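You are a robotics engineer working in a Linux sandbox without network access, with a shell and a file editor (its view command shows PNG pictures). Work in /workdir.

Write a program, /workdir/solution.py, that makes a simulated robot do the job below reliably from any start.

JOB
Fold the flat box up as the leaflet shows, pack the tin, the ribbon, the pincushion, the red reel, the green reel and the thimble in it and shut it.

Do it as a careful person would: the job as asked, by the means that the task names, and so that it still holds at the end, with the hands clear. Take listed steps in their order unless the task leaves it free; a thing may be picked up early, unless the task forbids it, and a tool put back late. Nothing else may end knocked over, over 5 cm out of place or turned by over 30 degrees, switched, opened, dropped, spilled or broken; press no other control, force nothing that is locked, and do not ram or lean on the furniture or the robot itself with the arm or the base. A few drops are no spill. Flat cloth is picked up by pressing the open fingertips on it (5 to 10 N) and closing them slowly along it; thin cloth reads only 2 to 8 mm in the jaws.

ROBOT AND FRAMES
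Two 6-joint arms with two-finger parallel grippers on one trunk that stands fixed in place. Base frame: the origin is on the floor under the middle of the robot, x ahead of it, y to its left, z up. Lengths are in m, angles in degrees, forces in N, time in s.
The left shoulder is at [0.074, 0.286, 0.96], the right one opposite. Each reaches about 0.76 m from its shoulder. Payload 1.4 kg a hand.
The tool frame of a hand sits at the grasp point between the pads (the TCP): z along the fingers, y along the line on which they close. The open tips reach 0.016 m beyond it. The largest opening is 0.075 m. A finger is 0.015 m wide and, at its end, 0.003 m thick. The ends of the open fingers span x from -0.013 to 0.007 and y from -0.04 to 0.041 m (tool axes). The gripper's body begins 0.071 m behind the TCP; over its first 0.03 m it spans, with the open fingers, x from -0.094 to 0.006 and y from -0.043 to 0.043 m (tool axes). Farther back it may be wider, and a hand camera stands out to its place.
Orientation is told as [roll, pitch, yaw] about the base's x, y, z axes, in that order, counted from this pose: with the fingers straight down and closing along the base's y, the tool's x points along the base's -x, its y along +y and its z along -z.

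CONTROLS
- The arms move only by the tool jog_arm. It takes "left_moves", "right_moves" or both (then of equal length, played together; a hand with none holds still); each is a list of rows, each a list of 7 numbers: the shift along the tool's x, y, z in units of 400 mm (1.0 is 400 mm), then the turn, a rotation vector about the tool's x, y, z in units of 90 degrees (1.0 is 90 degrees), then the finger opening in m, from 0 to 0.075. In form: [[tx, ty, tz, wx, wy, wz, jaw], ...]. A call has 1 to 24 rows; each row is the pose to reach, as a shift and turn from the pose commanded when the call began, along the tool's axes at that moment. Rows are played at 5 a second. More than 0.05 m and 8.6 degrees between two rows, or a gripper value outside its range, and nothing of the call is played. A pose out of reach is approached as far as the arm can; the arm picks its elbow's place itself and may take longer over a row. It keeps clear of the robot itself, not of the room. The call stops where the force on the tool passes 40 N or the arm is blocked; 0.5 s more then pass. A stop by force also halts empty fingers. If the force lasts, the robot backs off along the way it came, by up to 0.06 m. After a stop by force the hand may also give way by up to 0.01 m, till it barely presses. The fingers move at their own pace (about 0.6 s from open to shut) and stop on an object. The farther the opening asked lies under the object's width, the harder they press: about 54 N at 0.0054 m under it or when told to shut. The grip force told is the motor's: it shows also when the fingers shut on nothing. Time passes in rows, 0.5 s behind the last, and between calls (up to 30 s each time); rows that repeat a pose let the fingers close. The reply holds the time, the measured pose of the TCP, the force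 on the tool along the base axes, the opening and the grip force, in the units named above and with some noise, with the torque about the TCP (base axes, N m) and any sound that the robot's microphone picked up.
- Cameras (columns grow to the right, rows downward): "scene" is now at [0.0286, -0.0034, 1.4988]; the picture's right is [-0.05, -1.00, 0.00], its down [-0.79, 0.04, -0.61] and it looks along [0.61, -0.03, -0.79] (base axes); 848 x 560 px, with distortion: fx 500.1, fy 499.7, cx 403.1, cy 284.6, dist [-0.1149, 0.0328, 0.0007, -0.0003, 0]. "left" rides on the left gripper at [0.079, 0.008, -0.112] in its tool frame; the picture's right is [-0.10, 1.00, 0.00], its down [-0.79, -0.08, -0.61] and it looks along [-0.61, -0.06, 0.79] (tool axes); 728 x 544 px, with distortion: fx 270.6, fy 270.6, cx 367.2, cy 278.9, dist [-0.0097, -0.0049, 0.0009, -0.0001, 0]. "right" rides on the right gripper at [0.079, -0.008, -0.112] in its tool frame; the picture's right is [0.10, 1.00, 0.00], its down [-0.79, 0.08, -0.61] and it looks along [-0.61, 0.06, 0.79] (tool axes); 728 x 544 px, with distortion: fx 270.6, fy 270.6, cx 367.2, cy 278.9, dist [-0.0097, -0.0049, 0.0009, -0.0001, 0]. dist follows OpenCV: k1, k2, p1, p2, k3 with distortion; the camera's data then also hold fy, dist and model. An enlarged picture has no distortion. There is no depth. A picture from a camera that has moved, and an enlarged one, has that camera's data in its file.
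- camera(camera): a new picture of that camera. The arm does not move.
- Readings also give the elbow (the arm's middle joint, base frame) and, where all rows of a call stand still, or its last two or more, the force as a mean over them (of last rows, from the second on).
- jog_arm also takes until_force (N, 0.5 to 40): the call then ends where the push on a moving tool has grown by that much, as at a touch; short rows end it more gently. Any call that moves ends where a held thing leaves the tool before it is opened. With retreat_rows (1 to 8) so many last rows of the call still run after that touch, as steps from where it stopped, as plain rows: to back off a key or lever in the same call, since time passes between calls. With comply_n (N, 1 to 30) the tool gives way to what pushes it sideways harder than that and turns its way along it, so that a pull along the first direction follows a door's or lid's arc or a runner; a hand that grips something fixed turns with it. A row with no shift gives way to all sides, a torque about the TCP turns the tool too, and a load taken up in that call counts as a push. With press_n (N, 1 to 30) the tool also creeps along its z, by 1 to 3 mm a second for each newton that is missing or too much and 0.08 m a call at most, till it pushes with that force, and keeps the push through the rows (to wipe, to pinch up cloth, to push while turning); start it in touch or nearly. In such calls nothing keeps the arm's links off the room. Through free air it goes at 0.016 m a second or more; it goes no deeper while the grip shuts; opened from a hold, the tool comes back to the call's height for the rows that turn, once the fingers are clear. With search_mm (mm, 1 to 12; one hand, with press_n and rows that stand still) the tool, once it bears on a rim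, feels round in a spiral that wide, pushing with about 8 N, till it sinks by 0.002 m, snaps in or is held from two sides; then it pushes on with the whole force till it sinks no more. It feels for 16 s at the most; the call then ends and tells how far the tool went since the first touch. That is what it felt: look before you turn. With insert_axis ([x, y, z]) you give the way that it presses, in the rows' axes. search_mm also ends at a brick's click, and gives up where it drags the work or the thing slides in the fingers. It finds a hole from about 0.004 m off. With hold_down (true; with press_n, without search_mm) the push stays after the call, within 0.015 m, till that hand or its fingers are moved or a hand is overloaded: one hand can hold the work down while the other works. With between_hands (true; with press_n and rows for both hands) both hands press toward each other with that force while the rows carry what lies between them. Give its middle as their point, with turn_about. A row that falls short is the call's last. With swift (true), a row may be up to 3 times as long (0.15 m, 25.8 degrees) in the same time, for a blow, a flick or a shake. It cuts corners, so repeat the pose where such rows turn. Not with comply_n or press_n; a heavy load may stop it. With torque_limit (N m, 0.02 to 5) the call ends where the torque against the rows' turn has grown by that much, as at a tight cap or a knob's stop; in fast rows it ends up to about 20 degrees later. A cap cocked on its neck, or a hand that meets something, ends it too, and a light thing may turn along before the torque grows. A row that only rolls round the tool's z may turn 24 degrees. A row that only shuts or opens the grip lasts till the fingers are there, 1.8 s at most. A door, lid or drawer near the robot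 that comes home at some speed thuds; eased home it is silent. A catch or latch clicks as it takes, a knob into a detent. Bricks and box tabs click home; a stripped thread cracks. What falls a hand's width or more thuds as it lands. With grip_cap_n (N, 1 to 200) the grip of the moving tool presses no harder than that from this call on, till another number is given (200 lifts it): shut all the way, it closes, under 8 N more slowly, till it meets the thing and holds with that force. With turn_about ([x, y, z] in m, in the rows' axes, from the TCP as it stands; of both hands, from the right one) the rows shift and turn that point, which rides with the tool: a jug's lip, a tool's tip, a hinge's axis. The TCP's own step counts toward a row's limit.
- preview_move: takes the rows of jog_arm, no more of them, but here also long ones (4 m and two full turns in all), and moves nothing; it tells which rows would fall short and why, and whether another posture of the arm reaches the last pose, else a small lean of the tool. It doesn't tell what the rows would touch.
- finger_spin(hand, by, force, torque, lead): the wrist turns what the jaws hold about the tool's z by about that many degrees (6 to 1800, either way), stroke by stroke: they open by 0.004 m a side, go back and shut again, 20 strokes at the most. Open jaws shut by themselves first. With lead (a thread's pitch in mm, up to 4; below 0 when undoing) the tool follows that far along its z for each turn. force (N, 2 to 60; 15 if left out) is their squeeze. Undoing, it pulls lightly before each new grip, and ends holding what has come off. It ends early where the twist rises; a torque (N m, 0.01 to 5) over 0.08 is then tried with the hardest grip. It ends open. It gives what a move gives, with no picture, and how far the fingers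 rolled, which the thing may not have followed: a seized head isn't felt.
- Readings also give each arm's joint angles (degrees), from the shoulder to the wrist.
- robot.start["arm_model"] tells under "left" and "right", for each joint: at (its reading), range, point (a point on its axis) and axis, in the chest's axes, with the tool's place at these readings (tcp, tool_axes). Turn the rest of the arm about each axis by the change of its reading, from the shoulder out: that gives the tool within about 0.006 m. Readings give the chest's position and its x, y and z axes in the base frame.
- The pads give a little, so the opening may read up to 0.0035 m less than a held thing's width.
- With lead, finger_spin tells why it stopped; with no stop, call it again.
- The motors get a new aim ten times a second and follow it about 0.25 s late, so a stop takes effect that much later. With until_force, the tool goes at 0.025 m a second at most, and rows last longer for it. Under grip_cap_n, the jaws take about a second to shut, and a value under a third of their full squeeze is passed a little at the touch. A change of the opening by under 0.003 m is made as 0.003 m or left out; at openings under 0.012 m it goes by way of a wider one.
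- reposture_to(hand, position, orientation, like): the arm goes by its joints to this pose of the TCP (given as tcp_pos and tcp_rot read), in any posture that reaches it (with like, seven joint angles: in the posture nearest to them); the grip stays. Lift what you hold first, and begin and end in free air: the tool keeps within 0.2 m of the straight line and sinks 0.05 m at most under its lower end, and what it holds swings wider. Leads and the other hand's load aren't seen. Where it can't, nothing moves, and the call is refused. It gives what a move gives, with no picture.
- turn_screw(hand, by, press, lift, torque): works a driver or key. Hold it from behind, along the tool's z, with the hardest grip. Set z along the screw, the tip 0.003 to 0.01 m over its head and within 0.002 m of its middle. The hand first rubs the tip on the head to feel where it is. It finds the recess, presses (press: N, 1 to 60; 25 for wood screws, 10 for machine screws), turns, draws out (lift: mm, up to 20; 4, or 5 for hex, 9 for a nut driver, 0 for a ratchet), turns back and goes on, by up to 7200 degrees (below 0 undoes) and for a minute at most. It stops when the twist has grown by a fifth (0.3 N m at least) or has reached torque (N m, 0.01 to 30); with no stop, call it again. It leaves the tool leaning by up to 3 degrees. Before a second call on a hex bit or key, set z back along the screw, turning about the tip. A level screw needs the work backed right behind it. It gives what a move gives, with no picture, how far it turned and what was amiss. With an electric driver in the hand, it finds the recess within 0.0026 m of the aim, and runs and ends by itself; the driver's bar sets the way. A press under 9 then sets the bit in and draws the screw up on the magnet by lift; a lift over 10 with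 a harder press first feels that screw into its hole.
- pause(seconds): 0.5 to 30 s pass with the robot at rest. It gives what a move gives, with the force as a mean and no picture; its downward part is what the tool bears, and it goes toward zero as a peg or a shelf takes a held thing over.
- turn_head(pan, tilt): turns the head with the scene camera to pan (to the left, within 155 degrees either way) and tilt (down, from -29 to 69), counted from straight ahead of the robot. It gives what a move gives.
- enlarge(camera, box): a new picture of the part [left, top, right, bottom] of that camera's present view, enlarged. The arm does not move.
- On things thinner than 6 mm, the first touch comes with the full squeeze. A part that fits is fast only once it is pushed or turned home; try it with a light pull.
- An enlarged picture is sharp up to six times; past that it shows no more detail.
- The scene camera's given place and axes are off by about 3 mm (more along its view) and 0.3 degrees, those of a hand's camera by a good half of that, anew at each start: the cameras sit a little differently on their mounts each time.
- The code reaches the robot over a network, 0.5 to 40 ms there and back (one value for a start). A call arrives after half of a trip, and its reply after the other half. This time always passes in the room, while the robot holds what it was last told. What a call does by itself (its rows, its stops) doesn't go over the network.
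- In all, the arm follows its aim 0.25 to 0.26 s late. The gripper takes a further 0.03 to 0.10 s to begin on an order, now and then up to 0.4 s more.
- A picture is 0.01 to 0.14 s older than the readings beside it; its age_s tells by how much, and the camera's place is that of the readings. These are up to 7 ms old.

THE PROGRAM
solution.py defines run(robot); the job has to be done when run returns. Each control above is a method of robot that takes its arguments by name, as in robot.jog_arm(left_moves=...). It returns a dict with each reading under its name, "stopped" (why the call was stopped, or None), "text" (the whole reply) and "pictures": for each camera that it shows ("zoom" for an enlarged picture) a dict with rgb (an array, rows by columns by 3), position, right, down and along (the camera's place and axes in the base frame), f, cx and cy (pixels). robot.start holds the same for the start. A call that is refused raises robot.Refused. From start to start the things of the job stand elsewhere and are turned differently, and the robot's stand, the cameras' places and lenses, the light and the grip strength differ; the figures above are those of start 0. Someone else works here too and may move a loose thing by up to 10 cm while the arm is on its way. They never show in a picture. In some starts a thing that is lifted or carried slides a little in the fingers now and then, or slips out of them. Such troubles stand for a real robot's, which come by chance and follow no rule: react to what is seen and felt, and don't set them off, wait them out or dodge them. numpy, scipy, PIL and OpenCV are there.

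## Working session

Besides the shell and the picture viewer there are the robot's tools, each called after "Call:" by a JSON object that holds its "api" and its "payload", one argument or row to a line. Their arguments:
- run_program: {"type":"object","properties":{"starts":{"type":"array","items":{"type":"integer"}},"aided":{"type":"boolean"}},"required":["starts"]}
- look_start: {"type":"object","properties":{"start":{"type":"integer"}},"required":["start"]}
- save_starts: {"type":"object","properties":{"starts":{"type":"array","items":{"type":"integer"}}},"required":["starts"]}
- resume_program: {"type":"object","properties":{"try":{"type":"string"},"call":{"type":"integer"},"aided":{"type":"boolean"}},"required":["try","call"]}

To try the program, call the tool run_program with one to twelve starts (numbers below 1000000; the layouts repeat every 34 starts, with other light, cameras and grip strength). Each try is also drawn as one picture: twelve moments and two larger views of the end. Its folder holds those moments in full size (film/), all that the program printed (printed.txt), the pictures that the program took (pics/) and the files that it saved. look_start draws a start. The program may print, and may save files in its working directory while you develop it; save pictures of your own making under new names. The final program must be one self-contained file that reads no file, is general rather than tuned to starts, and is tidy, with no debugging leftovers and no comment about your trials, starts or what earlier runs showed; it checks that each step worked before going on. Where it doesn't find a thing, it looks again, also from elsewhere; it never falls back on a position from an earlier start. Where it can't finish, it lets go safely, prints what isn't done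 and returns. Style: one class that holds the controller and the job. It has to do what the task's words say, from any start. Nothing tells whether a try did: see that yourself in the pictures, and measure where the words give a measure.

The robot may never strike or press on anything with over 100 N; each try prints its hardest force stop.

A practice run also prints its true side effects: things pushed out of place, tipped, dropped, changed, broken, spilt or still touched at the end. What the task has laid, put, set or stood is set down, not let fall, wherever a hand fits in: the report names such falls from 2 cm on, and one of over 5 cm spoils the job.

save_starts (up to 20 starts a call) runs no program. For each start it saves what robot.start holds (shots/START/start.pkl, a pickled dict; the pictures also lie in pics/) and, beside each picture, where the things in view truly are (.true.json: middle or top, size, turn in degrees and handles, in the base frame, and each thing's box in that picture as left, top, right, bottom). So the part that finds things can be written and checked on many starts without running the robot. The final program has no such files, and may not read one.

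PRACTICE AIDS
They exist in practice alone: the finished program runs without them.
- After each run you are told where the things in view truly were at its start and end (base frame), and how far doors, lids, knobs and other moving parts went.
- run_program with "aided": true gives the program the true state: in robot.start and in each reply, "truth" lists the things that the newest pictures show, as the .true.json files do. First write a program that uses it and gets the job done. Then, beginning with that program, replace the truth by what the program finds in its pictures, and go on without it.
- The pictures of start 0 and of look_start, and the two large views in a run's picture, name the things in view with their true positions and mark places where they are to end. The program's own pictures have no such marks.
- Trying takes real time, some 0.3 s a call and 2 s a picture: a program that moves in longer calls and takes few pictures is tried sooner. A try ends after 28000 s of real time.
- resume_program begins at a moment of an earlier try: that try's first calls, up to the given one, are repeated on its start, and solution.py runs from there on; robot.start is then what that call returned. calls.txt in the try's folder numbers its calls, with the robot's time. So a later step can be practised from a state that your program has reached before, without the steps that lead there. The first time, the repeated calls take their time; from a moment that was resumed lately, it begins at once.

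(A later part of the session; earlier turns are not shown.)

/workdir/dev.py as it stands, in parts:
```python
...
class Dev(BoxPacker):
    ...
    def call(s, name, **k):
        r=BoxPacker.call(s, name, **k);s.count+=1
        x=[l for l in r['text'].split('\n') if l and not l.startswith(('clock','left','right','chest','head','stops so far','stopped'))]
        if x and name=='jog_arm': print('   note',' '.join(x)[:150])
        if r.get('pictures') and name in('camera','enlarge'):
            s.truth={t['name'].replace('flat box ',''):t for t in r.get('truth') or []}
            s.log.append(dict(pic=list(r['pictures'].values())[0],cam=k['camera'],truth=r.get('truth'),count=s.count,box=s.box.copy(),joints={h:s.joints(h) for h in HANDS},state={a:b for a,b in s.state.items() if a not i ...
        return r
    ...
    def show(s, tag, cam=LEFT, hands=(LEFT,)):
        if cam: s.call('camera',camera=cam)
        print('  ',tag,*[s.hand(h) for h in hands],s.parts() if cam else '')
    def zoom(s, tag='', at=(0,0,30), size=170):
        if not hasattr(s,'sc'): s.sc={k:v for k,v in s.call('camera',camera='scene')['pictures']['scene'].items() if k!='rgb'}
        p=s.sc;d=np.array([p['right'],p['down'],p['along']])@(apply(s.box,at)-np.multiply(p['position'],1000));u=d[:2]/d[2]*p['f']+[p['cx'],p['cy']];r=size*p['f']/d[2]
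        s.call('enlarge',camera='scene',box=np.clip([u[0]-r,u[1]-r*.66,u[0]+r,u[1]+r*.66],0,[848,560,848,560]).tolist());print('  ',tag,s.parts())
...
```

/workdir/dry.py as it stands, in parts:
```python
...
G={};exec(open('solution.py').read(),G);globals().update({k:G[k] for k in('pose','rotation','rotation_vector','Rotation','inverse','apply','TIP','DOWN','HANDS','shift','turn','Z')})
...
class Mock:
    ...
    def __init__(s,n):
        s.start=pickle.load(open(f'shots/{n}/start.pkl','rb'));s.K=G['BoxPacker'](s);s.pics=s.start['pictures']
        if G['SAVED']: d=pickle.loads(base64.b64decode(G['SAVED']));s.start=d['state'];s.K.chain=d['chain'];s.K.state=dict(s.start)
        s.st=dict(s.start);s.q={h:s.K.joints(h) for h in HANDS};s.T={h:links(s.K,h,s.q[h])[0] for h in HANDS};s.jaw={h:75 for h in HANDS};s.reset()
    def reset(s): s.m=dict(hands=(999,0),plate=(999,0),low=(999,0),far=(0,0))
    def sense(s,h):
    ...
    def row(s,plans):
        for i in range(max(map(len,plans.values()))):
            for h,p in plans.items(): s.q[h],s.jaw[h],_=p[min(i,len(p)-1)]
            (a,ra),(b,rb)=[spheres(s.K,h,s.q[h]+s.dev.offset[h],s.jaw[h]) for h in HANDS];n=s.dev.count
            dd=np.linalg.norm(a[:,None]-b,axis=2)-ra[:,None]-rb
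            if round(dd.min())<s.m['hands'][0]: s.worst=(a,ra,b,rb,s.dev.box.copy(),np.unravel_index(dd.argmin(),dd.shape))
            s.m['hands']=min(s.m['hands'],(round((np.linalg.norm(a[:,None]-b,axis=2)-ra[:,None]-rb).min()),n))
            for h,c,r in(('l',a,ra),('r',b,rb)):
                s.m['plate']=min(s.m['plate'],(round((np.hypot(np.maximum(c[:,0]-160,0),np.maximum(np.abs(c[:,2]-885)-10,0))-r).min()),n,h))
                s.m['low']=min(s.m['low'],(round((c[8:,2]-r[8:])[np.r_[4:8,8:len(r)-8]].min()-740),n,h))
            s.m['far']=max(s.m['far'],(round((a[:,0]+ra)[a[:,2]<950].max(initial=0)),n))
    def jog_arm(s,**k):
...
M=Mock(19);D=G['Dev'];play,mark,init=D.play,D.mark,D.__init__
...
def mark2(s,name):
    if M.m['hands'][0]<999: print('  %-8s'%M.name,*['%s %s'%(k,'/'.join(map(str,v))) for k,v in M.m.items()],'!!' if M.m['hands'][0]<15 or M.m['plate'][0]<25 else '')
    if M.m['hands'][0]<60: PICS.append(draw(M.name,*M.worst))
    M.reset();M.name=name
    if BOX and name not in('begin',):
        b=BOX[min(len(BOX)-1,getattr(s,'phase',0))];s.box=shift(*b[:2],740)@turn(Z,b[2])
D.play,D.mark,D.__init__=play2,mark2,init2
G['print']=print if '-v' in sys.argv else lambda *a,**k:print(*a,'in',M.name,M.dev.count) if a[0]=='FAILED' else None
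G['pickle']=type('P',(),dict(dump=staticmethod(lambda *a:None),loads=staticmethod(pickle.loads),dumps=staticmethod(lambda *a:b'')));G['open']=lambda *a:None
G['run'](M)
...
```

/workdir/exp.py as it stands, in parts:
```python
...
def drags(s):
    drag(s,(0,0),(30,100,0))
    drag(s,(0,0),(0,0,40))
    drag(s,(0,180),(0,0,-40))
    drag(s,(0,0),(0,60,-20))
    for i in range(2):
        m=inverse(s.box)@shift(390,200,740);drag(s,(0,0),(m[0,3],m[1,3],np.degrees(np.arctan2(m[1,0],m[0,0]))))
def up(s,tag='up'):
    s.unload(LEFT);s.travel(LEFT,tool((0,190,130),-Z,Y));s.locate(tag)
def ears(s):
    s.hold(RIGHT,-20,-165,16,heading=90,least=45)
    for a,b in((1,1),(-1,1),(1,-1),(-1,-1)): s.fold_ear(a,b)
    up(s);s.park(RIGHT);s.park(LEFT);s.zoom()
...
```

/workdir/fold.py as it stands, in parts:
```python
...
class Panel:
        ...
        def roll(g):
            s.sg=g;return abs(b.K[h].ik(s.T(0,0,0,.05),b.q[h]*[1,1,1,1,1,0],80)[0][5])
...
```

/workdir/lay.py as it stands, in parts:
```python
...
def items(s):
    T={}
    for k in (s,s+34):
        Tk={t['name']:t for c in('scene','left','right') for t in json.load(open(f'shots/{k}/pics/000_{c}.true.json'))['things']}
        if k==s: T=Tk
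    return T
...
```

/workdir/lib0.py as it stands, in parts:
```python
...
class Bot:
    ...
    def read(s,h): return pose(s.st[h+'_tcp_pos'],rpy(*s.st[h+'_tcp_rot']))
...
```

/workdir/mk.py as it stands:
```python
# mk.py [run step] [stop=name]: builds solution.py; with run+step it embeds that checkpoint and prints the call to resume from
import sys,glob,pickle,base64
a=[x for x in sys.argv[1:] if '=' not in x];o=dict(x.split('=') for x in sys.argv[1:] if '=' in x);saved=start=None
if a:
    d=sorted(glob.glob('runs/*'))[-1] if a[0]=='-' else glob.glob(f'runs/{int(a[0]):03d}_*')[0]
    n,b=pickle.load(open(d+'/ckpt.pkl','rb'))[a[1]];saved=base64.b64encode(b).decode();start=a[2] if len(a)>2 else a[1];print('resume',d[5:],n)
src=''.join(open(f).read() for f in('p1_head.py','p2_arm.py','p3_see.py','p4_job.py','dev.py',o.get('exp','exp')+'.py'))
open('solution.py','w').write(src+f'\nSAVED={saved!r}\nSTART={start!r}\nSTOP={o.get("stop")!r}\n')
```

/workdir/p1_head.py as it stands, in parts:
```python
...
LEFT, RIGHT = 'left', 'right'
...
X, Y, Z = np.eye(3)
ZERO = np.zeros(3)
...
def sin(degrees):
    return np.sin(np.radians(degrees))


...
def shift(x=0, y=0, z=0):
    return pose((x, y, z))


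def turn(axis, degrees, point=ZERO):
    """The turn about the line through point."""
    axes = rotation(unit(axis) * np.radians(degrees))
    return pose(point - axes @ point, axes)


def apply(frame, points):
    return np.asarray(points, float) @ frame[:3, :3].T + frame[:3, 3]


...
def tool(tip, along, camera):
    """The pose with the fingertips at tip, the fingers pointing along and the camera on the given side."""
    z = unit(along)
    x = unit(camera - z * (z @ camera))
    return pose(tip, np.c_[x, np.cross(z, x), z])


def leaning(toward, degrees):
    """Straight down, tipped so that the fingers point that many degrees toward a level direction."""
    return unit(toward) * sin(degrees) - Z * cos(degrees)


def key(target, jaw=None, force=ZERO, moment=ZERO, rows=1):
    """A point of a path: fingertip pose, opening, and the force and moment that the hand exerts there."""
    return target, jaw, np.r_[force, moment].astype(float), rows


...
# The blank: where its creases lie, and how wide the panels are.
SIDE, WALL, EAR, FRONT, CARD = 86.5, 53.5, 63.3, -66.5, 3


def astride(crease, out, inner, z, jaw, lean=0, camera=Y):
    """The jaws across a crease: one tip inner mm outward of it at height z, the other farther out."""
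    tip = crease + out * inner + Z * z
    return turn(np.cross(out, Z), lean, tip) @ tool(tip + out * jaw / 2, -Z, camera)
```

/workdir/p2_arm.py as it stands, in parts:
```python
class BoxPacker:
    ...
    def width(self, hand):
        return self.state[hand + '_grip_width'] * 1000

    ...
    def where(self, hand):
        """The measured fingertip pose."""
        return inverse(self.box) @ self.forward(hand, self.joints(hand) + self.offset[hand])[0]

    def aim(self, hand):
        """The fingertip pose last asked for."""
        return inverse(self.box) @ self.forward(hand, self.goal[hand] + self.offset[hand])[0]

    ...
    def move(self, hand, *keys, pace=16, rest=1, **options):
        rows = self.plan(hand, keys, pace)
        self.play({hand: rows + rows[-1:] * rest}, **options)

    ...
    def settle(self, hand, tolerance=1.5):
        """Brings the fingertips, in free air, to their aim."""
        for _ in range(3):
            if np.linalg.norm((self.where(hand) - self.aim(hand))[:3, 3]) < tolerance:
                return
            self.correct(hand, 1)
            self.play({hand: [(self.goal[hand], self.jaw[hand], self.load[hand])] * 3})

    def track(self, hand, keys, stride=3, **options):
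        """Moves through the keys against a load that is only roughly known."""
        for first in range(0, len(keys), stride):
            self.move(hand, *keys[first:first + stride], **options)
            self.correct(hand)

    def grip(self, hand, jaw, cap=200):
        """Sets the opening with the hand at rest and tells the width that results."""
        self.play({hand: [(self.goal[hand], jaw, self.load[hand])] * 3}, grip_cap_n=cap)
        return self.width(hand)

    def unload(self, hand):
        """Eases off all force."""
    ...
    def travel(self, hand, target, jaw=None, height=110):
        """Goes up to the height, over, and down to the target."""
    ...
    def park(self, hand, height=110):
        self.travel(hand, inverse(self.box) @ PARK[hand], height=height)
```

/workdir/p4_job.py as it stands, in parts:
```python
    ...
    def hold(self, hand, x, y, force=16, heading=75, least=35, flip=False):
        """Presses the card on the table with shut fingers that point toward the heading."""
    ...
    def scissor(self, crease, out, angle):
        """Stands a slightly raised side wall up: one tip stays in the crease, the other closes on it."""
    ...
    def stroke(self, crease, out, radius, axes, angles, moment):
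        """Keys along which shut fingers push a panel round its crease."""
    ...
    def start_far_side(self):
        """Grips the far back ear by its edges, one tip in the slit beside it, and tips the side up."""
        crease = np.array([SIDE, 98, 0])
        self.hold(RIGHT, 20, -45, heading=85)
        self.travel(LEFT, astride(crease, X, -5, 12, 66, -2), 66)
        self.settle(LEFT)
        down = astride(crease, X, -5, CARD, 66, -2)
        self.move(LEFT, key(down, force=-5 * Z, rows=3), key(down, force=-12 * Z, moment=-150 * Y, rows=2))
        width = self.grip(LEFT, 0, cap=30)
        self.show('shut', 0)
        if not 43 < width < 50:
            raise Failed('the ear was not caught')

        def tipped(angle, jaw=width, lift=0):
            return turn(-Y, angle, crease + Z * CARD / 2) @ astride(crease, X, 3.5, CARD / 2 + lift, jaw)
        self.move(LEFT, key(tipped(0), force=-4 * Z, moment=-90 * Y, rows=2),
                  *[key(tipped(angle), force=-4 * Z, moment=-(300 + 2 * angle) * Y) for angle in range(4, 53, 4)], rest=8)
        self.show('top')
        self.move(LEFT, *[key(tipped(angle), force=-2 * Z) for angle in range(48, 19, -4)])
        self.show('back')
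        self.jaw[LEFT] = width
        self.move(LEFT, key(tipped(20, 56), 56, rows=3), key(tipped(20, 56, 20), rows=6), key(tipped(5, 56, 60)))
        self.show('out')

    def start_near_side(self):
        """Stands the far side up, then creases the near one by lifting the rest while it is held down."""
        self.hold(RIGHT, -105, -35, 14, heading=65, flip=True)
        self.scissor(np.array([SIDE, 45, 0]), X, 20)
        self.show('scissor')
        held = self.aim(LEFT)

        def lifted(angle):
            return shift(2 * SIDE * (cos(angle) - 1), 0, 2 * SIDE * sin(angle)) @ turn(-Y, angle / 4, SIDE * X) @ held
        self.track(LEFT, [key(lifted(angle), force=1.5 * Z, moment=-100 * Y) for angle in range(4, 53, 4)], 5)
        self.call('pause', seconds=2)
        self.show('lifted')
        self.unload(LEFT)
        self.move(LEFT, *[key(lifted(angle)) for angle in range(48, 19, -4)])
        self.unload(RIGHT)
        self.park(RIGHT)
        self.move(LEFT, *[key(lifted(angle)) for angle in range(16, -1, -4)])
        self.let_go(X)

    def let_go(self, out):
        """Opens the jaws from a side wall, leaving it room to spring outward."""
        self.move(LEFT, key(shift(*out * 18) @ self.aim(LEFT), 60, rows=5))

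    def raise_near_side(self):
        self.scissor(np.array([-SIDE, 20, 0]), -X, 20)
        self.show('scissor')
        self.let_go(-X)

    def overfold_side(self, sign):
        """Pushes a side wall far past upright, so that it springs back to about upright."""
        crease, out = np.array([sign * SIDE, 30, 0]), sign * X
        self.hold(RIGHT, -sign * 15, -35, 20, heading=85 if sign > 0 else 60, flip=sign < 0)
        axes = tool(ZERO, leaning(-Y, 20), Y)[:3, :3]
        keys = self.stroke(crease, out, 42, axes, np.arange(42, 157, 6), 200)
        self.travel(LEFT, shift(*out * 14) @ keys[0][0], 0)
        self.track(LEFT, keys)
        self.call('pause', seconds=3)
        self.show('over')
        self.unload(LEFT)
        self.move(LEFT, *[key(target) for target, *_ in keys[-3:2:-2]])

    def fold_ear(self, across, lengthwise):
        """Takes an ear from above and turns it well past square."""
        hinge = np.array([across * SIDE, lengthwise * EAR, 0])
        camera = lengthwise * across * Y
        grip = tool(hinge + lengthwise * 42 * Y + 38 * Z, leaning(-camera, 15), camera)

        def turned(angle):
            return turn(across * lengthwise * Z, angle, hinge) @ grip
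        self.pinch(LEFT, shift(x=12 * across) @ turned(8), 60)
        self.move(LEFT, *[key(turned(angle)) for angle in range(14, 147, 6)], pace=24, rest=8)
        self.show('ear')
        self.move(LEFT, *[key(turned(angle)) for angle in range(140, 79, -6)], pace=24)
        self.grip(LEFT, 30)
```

View /workdir/tmp/m1.png

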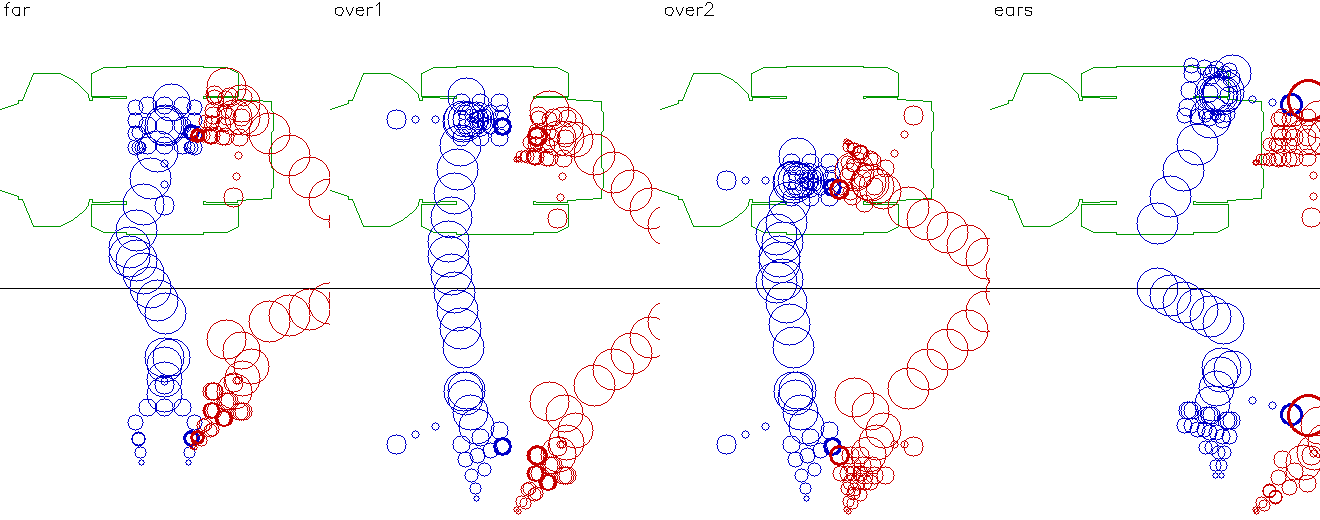

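```bash
cd /workdir && python3 - <<'E'
s=open('p1_head.py').read()
s=s.replace('''SIDE, WALL, EAR, FRONT, CARD = 86.5, 53.5, 63.3, -66.5, 3
''','''SIDE, WALL, EAR, CARD = 86.5, 53.5, 63.3, 3
FRONT, BACK, LID, FLAP, WING = -66.5, 66.5, 119.6, 243.1, 82


def mirrored(half):
    return half + [(-x, y) for x, y in half[::-1]]


def blank():
    """Each panel: its parent, a point of its crease, the way outward from that, and its outline when flat."""
    panels = {
        'base': (None, ZERO, X, mirrored([(SIDE, FRONT), (SIDE, BACK)])),
        'front': ('base', FRONT * Y, -Y, mirrored([(SIDE, FRONT), (88, -71.5), (88, -119.5)])),
        'top': ('front', -119.5 * Y, -Y, mirrored([(84, -119.5), (84, -126.3)])),
        'inner': ('top', -126.3 * Y, -Y, mirrored([(83.5, -126.3), (81.2, -177), (66, -177), (62.8, -180),
                                                   (32.8, -180), (28.5, -177)])),
        'back': ('base', BACK * Y, Y, mirrored([(87, BACK), (87, LID)])),
        'lid': ('back', LID * Y, Y, mirrored([(83, LID), (83, FLAP)])),
        'flap': ('lid', FLAP * Y, Y, mirrored([(77.3, FLAP), (65.5, 287.7)]))}
    for sign, name in ((1, 'far'), (-1, 'near')):
        def outline(points, along=1):
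            return [(sign * x, along * y) for x, y in points]
        panels[name + ' side'] = ('base', sign * SIDE * X, sign * X,
                                  outline([(SIDE, -63.5), (140, -63.5), (140, 63.5), (SIDE, 63.5)]))
        panels[name + ' wing'] = ('lid', sign * WING * X, sign * X, outline([
            (WING, 126.3), (92, 128.3), (100, 133.5), (109, 143.5), (118.5, 158), (127.6, 176), (127.6, 218.7), (WING, 237.5)]))
        for along, end in ((1, ' back ear'), (-1, ' front ear')):
            panels[name + end] = (name + ' side', along * EAR * Y, along * Y,
                                  outline([(90, EAR), (138.2, EAR), (138.2, 103), (128, 123), (90, 123)], along))
    return panels


PANELS = blank()


def folded(angles):
    """How each panel is moved from where it lies flat, with the creases at these angles."""
    frames = {}
    for name, (parent, point, out, _) in PANELS.items():
        fold = turn(np.cross(out, Z), angles.get(name, 0), point + Z * CARD / 2)
        frames[name] = frames[parent] @ fold if parent else fold
    return frames
''')
open('p1_head.py','w').write(s)
s=open('p4_job.py').read()
a=s.index("    def start_near_side");b=s.index("        held = self.aim")
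s=s[:a]+'''    def raise_far_side(self):
        crease = np.array([SIDE, 40, 0])
        self.scissor(crease, X, 20)
        self.show('scissor')
        upright = self.aim(LEFT)

        def tipped(angle):
            return turn(-Y, angle - 90, crease + Z * CARD / 2) @ upright
        keys = [key(tipped(angle), force=-5 * Z, moment=-(250 + 2 * angle) * Y) for angle in range(94, 151, 4)]
        self.track(LEFT, keys, 5)
        self.call('pause', seconds=3)
        self.show('over')
        self.unload(LEFT)
        self.move(LEFT, *[key(tipped(angle)) for angle in range(146, 89, -4)])

    def start_near_side(self):
        """Creases the near side by lifting the rest, by the far side, while it is held down."""
        self.hold(RIGHT, -105, -35, 14, heading=70, least=25, flip=True)
'''+s[b:]
s=s.replace("SIDE * X) @ held","SIDE * X) @ held").replace("        self.let_go(X)\n","        self.grip(LEFT, 30)\n")
a=s.index("    def let_go");b=s.index("    def fold_ear")
s=s[:a]+'''    def raise_near_side(self):
        self.scissor(np.array([-SIDE, 20, 0]), -X, 20)
        self.show('scissor')
        self.move(LEFT, key(shift(x=-18) @ self.aim(LEFT), 60, rows=5))

    def overfold_near_side(self):
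        """Pushes the near side far past upright, so that it springs back to about upright."""
        self.hold(RIGHT, -15, -40, 20, heading=85)
        axes = tool(ZERO, leaning(-Y, 20), -Y)[:3, :3]
        keys = self.stroke(np.array([-SIDE, 25, 0]), -X, 42, axes, np.arange(42, 157, 6), 200)
        self.travel(LEFT, shift(x=-14) @ keys[0][0], 0)
        self.track(LEFT, keys)
        self.call('pause', seconds=3)
        self.show('over')
        self.unload(LEFT)
        self.move(LEFT, *[key(target) for target, *_ in keys[-3:4:-2]])

'''+s[b:]
s=s.replace("        self.hold(RIGHT, 20, -45, heading=85)\n","        self.hold(RIGHT, 20, -45, heading=85, least=40)\n")
open('p4_job.py','w').write(s)
s=open('exp.py').read()
s=s[:s.index("def ears(s)")]+'''def ears(s,a):
    s.hold(RIGHT,*((-65,-165) if a>0 else (30,-165)),16,heading=75 if a>0 else 90,least=45)
    for b in(1,-1): s.fold_ear(a,b)
    up(s)
def fin(s): s.park(RIGHT);s.park(LEFT);s.zoom()
STEPS=[('begin',begin),('drags',lambda s:(drags(s),up(s))),('far',lambda s:(s.start_far_side(),up(s),s.park(RIGHT))),('far2',lambda s:s.raise_far_side()),('near',lambda s:(s.start_near_side(),up(s))),('near2',lambda s:(s.raise_near_side(),up(s))),
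 ('over',lambda s:(s.overfold_near_side(),up(s))),('ears',lambda s:ears(s,1)),('ears2',lambda s:ears(s,-1)),('fin',fin)]
FOLDS={'near':{'far side':88},'over':{'far side':88,'near side':100},'ears':{'far side':88,'near side':88}}
'''
open('exp.py','w').write(s)
s=open('dry.py').read()
s=s.replace("far=(0,0))","far=(0,0),card=(999,0))")
s=s.replace("            s.m['far']=max(","""            if s.card is not None:
                for h,c,r in(('l',a,ra),('r',b,rb)):
                    k=np.r_[2:8,10:len(r)] if h==G.get('WATCH',{}).get(s.name,'r') else np.r_[16:len(r)]
                    s.m['card']=min(s.m['card'],(round((np.linalg.norm(c[k,None]-apply(s.dev.box,s.card),axis=2)-r[k,None]).min()),n,h))
            s.m['far']=max(""").replace("s.reset()\n","s.reset();s.card=None\n",1)
s=s.replace("M.reset();M.name=name","""M.reset();M.name=name
    if name in G.get('FOLDS',{}):
        F=G['folded'](G['FOLDS'][name]);C=[]
        for n,(_,_,_,o) in G['PANELS'].items():
            o=np.c_[o,np.full(len(o),1.5)];e=np.vstack([np.linspace(a,b,int(np.linalg.norm(a-b)/8)+2) for a,b in zip(o,np.roll(o,1,0))]);C.append(apply(F[n],e))
        C=np.vstack(C);M.card=C[C[:,2]>8]""")
open('dry.py','w').write(s)
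E
python3 mk.py; python3 dry.py 395,170,0;  python3 dry.py 430,280,0; python3 dry.py 410,200,0
```

```text
  begin    hands 180/3 plate 94/3/r low 215/3/r far 325/3 card 999/0 
  drags    hands 387/4 plate 94/4/r low 59/5/l far 537/10 card 999/0 
  far      hands 59/66 plate 92/66/l low 26/66/l far 587/65 card 999/0 
  far2     hands 466/83 plate 49/83/l low 23/83/l far 589/79 card 999/0 
  near     hands 48/88 plate 21/88/r low 49/90/r far 525/103 card 58/88/l !!
  near2    hands 437/106 plate 53/106/l low 60/107/l far 451/110 card 146/107/l 
  over     hands 66/123 plate 54/115/l low 50/114/r far 451/115 card 23/114/r 
  ears     hands 11/145 plate 38/133/r low 36/134/r far 564/142 card 23/132/r !!
  ears2    hands 76/168 plate 38/155/r low 36/154/r far 456/173 card 58/154/r 
  fin      hands 278/178 plate 93/178/r low 36/177/r far 443/179 card 61/177/r 
  begin    hands 180/3 plate 94/3/r low 215/3/r far 325/3 card 999/0 
  drags    hands 387/4 plate 94/4/r low 59/5/l far 572/10 card 999/0 
  far      hands 60/68 plate 94/62/r low 20/64/r far 622/67 card 999/0 
  far2     hands 539/85 plate 74/86/l low 23/86/l far 626/82 card 999/0 
  near     hands 11/91 plate 56/91/r low 49/93/r far 560/106 card 58/91/l !!
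  near2    hands 518/109 plate 88/109/l low 60/110/l far 486/113 card 146/110/l 
  over     hands 66/127 plate 89/119/l low 36/118/r far 486/119 card 23/118/r 
  ears     hands 12/149 plate 73/137/r low 36/136/r far 593/146 card 23/136/r !!
  ears2    hands 76/172 plate 73/159/r low 36/158/r far 491/177 card 58/158/r 
  fin      hands 278/182 plate 94/182/r low 36/181/r far 471/183 card 61/181/r 
  begin    hands 180/3 plate 94/3/r low 215/3/r far 325/3 card 999/0 
  drags    hands 387/4 plate 94/4/r low 59/5/l far 553/10 card 999/0 
  far      hands 59/66 plate 94/61/r low 26/66/l far 602/65 card 999/0 
  far2     hands 492/84 plate 60/84/l low 23/84/l far 605/80 card 999/0 
  near     hands 35/89 plate 36/89/r low 49/91/r far 540/104 card 58/89/l 
  near2    hands 469/107 plate 68/107/l low 60/108/l far 466/111 card 146/108/l 
  over     hands 66/124 plate 69/116/l low 50/115/r far 466/116 card 23/115/r 
  ears     hands 11/146 plate 53/134/r low 36/135/r far 577/143 card 23/133/r !!
  ears2    hands 76/169 plate 53/156/r low 36/155/r far 471/174 card 58/155/r 
  fin      hands 278/179 plate 93/179/r low 36/178/r far 453/180 card 61/178/r 
```

Call:
{"api": "run_program", "payload": {
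  "starts": [19],
  "aided": true
}}

```text
start 19: the program ran to its end; ended at 114 s after 66 calls; force stops 0; side effects: kit box is still touched; kit box right back ear is still touched; picture: runs/029_start19/film.png
truly, at the start (base frame, m): flat box middle [0.356, 0.097, 0.741], turned -3.0 degrees; tin middle [0.455, -0.147, 0.75], turned -59.0 degrees; flat box inside top [0.356, 0.099, 0.743], turned -3.0 degrees; ribbon middle [0.536, -0.123, 0.75], turned -149.0 degrees; pincushion middle [0.611, -0.041, 0.754], turned -13.0 degrees; red reel middle [0.578, -0.215, 0.755], turned -128.0 degrees; green reel middle [0.695, -0.074, 0.755], turned -25.0 degrees; thimble middle [0.322, -0.168, 0.751], turned -140.0 degrees; flat box left side middle [0.243, 0.103, 0.741], turned to -0.0 degrees (shut 90.0, open 0.0); flat box back wall middle [0.361, 0.19, 0.741], turned to -0.0 degrees (shut 90.0, open 0.0); flat box left back ear middle [0.249, 0.196, 0.741], turned to 0.0 degrees (shut 90.0, open 0.0); flat box front wall middle [0.351, 0.004, 0.741], turned to -0.0 degrees (shut 90.0, open 0.0); flat box left front ear middle [0.238, 0.011, 0.741], turned to -0.0 degrees (shut 90.0, open 0.0); flat box wall top middle [0.349, -0.026, 0.741], turned to -0.0 degrees (shut 90.0, open 0.0); flat box right side middle [0.469, 0.091, 0.741], turned to -0.0 degrees (shut 90.0, open 0.0); flat box inner wall middle [0.347, -0.055, 0.741], turned to -0.0 degrees (shut 90.0, open 0.0)
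truly, at the end (base frame, m): flat box middle [0.399, 0.205, 0.741], turned -3.0 degrees; tin middle [0.455, -0.147, 0.75], turned -59.0 degrees; flat box inside top [0.399, 0.207, 0.743], turned -3.0 degrees; pincushion middle [0.611, -0.041, 0.754], turned -13.0 degrees; green reel middle [0.695, -0.074, 0.755], turned -25.0 degrees; thimble middle [0.322, -0.168, 0.751], turned -140.0 degrees; flat box right back ear middle [0.517, 0.291, 0.741], turned to -0.0 degrees (shut 90.0, open 0.0); flat box front wall middle [0.394, 0.112, 0.742], turned to 0.0 degrees (shut 90.0, open 0.0); flat box wall top middle [0.393, 0.082, 0.742], turned to -0.0 degrees (shut 90.0, open 0.0); flat box right lid wing middle [0.511, 0.384, 0.742], turned to 0.0 degrees (shut 90.0, open 0.0); flat box right side middle [0.512, 0.199, 0.741], turned to -0.0 degrees (shut 90.0, open 0.0); flat box right front ear middle [0.507, 0.106, 0.742], turned to 0.0 degrees (shut 90.0, open 0.0); flat box inner wall middle [0.391, 0.053, 0.742], turned to -0.0 degrees (shut 90.0, open 0.0); flat box back wall middle [0.405, 0.298, 0.741], turned to -0.0 degrees (shut 90.0, open 0.0); flat box left side middle [0.286, 0.211, 0.742], turned to 0.0 degrees (shut 90.0, open 0.0); flat box left front ear middle [0.281, 0.119, 0.742], turned to 0.0 degrees (shut 90.0, open 0.0)
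truly, parts that move: flat box left side turns from 90 (shut) to 0 (open) degrees: -0 at the start, -0 to -0 on the way, 0 at the end; flat box back wall turns from 90 (shut) to 0 (open) degrees: -0 at the start, -0 to -0 on the way, -0 at the end; flat box left back ear turns from 90 (shut) to 0 (open) degrees: 0 at the start, 0 to 0 on the way, 0 at the end; flat box front wall turns from 90 (shut) to 0 (open) degrees: -0 at the start, -0 to -0 on the way, 0 at the end; flat box left front ear turns from 90 (shut) to 0 (open) degrees: -0 at the start, -0 to -0 on the way, 0 at the end; flat box wall top turns from 90 (shut) to 0 (open) degrees: -0 at the start, -0 to -0 on the way, -0 at the end; flat box right side turns from 90 (shut) to 0 (open) degrees: -0 at the start, -0 to -0 on the way, -0 at the end; flat box inner wall turns from 90 (shut) to 0 (open) degrees: -0 at the start, -0 to -0 on the way, -0 at the end
# begin 0 t0
# drags 4 t6
   dragged l(29,102,2.1) e(-1,2,-1) w74.9 f(-5,-1,8) 
   (30, 100, 0)  box(25,75,2 y1 t0)
   dragged l(-13,-4,2.8) e(-13,-4,-0) w74.9 f(-1,-2,10) 
   (0, 0, 40)  box(8,4,2 y1 t0)
   dragged l(-22,185,3.1) e(-22,5,0) w74.6 f(-1,3,10) 
   (0, 0, -40)  box(2,-1,2 y0 t0)
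   dragged l(2,61,2.6) e(2,1,-0) w74.6 f(2,-6,9) 
   (0, 60, -20)  box(9,46,2 y-4 t0)
   dragged l(-9,-18,3.1) e(4,2,0) w74.6 f(5,4,10) 
   (np.float64(-13.286961359170732), np.float64(-20.23503540495804), np.float64(5.0))  box(-4,-13,2 y1 t0)
   dragged l(-6,-3,3.1) e(4,4,0) w74.6 f(4,3,8) 
   (np.float64(-9.557101660133469), np.float64(-6.682949039000192), np.float64(4.0))  box(0,0,2 y0 t0)
   up  box(0,0,2 y0 t0)
# far 55 t88
   shut l(122,94,0.3) e(8,-4,-2) w0.0 f(-0,1,11) 
FAILED the ear was not caught
```

```bash
cd /workdir
cat > e2.py <<'E'
exec(open_src)
E
python3 - <<'E'
s=open('/workdir/exp.py').read()
s=s[:s.index('STEPS=')]
open('/workdir/base.py','w').write(s)
open('/workdir/exp.py','w').write(open('/workdir/exp.py').read()[len(s):])
m=open('/workdir/mk.py').read().replace("'dev.py',","'dev.py','base.py',");open('/workdir/mk.py','w').write(m)
E
cat > e2.py <<'E'
def trial(s,yaw=0,tilt=0,N=12,lean=-2.6,M=0,slow=0,cam=1,cap=30):
    crease=np.array([SIDE,98,0]);c=np.array([114,98,0])
    def T(z,inner=-5,jaw=66): return turn(Z,yaw,c)@turn(X,tilt,c+Z*z)@astride(crease,X,inner,z+10*sin(abs(tilt)),jaw,lean,cam*Y)
    s.travel(LEFT,T(12),66,height=25);s.settle(LEFT)
    s.move(LEFT,key(T(CARD),force=-5*Z,rows=3),key(T(CARD),force=-N*Z,moment=-M*Y,rows=3))
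    w=s.where(LEFT);a='%.0f %.1f lean %.1f yaw %.1f'%(w[0,3],w[2,3],np.degrees(np.arcsin(w[0,2])),np.degrees(np.arcsin(-w[0,0]*cam)))
    if slow: s.move(LEFT,key(T(CARD),40,-N*Z,-M*Y,rows=slow),rest=2,grip_cap_n=cap);wd=s.width(LEFT)
    else: wd=s.grip(LEFT,0,cap)
    w=s.where(LEFT);print(dict(yaw=yaw,tilt=tilt,N=N,lean=lean,M=M,slow=slow,cam=cam),a,'-> w %.1f x %.0f z %.1f lean %.1f'%(wd,w[0,3],w[2,3],np.degrees(np.arcsin(w[0,2]))))
    s.jaw[LEFT]=wd;s.move(LEFT,key(s.where(LEFT),wd,rows=2),key(shift(x=3)@s.where(LEFT),wd+6,rows=2),key(shift(x=3,z=25)@s.where(LEFT),rows=4))
def trials(s):
    s.hold(RIGHT,20,-45,heading=85,least=40)
    for k in (dict(M=150,lean=-2),dict(),dict(N=20),dict(N=20,slow=8),dict(N=20,yaw=4),dict(N=20,yaw=-4),dict(N=20,tilt=7),dict(N=20,tilt=-7),dict(N=20,lean=-5),dict(N=20,lean=0),dict(cam=-1,M=150,lean=-2),dict(cam=-1,N=20)): trial(s,**k)
    up(s)
STEPS=[('far',trials)]
E
python3 mk.py 29 far exp=e2 && python3 dry.py
```

```text
resume 029_start19 55
  far      hands 68/97 plate 94/55/r low 43/56/r far 608/93 card 999/0 
```

```bash
cd /workdir && ls && wc -l p1_head.py p2_arm.py p4_job.py dev.py base.py exp.py e2.py mk.py dry.py
```

```text
base.py
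cal0.py
dev.py
dry.py
e2.py
exp.py
fold.py
lay.py
lib0.py
lib1.py
maps.py
mk.py
mk.sh
model0.py
montage.py
old
p1_head.py
p2_arm.py
p3_see.py
p4_job.py
pics
pp.sh
runs
s19.py
s19b.py
shots
solution.py
start0
tmp
v.py
  146 p1_head.py
  231 p2_arm.py
  135 p4_job.py
   56 dev.py
   26 base.py
    0 exp.py
   15 e2.py
    8 mk.py
   81 dry.py
  698 total
```

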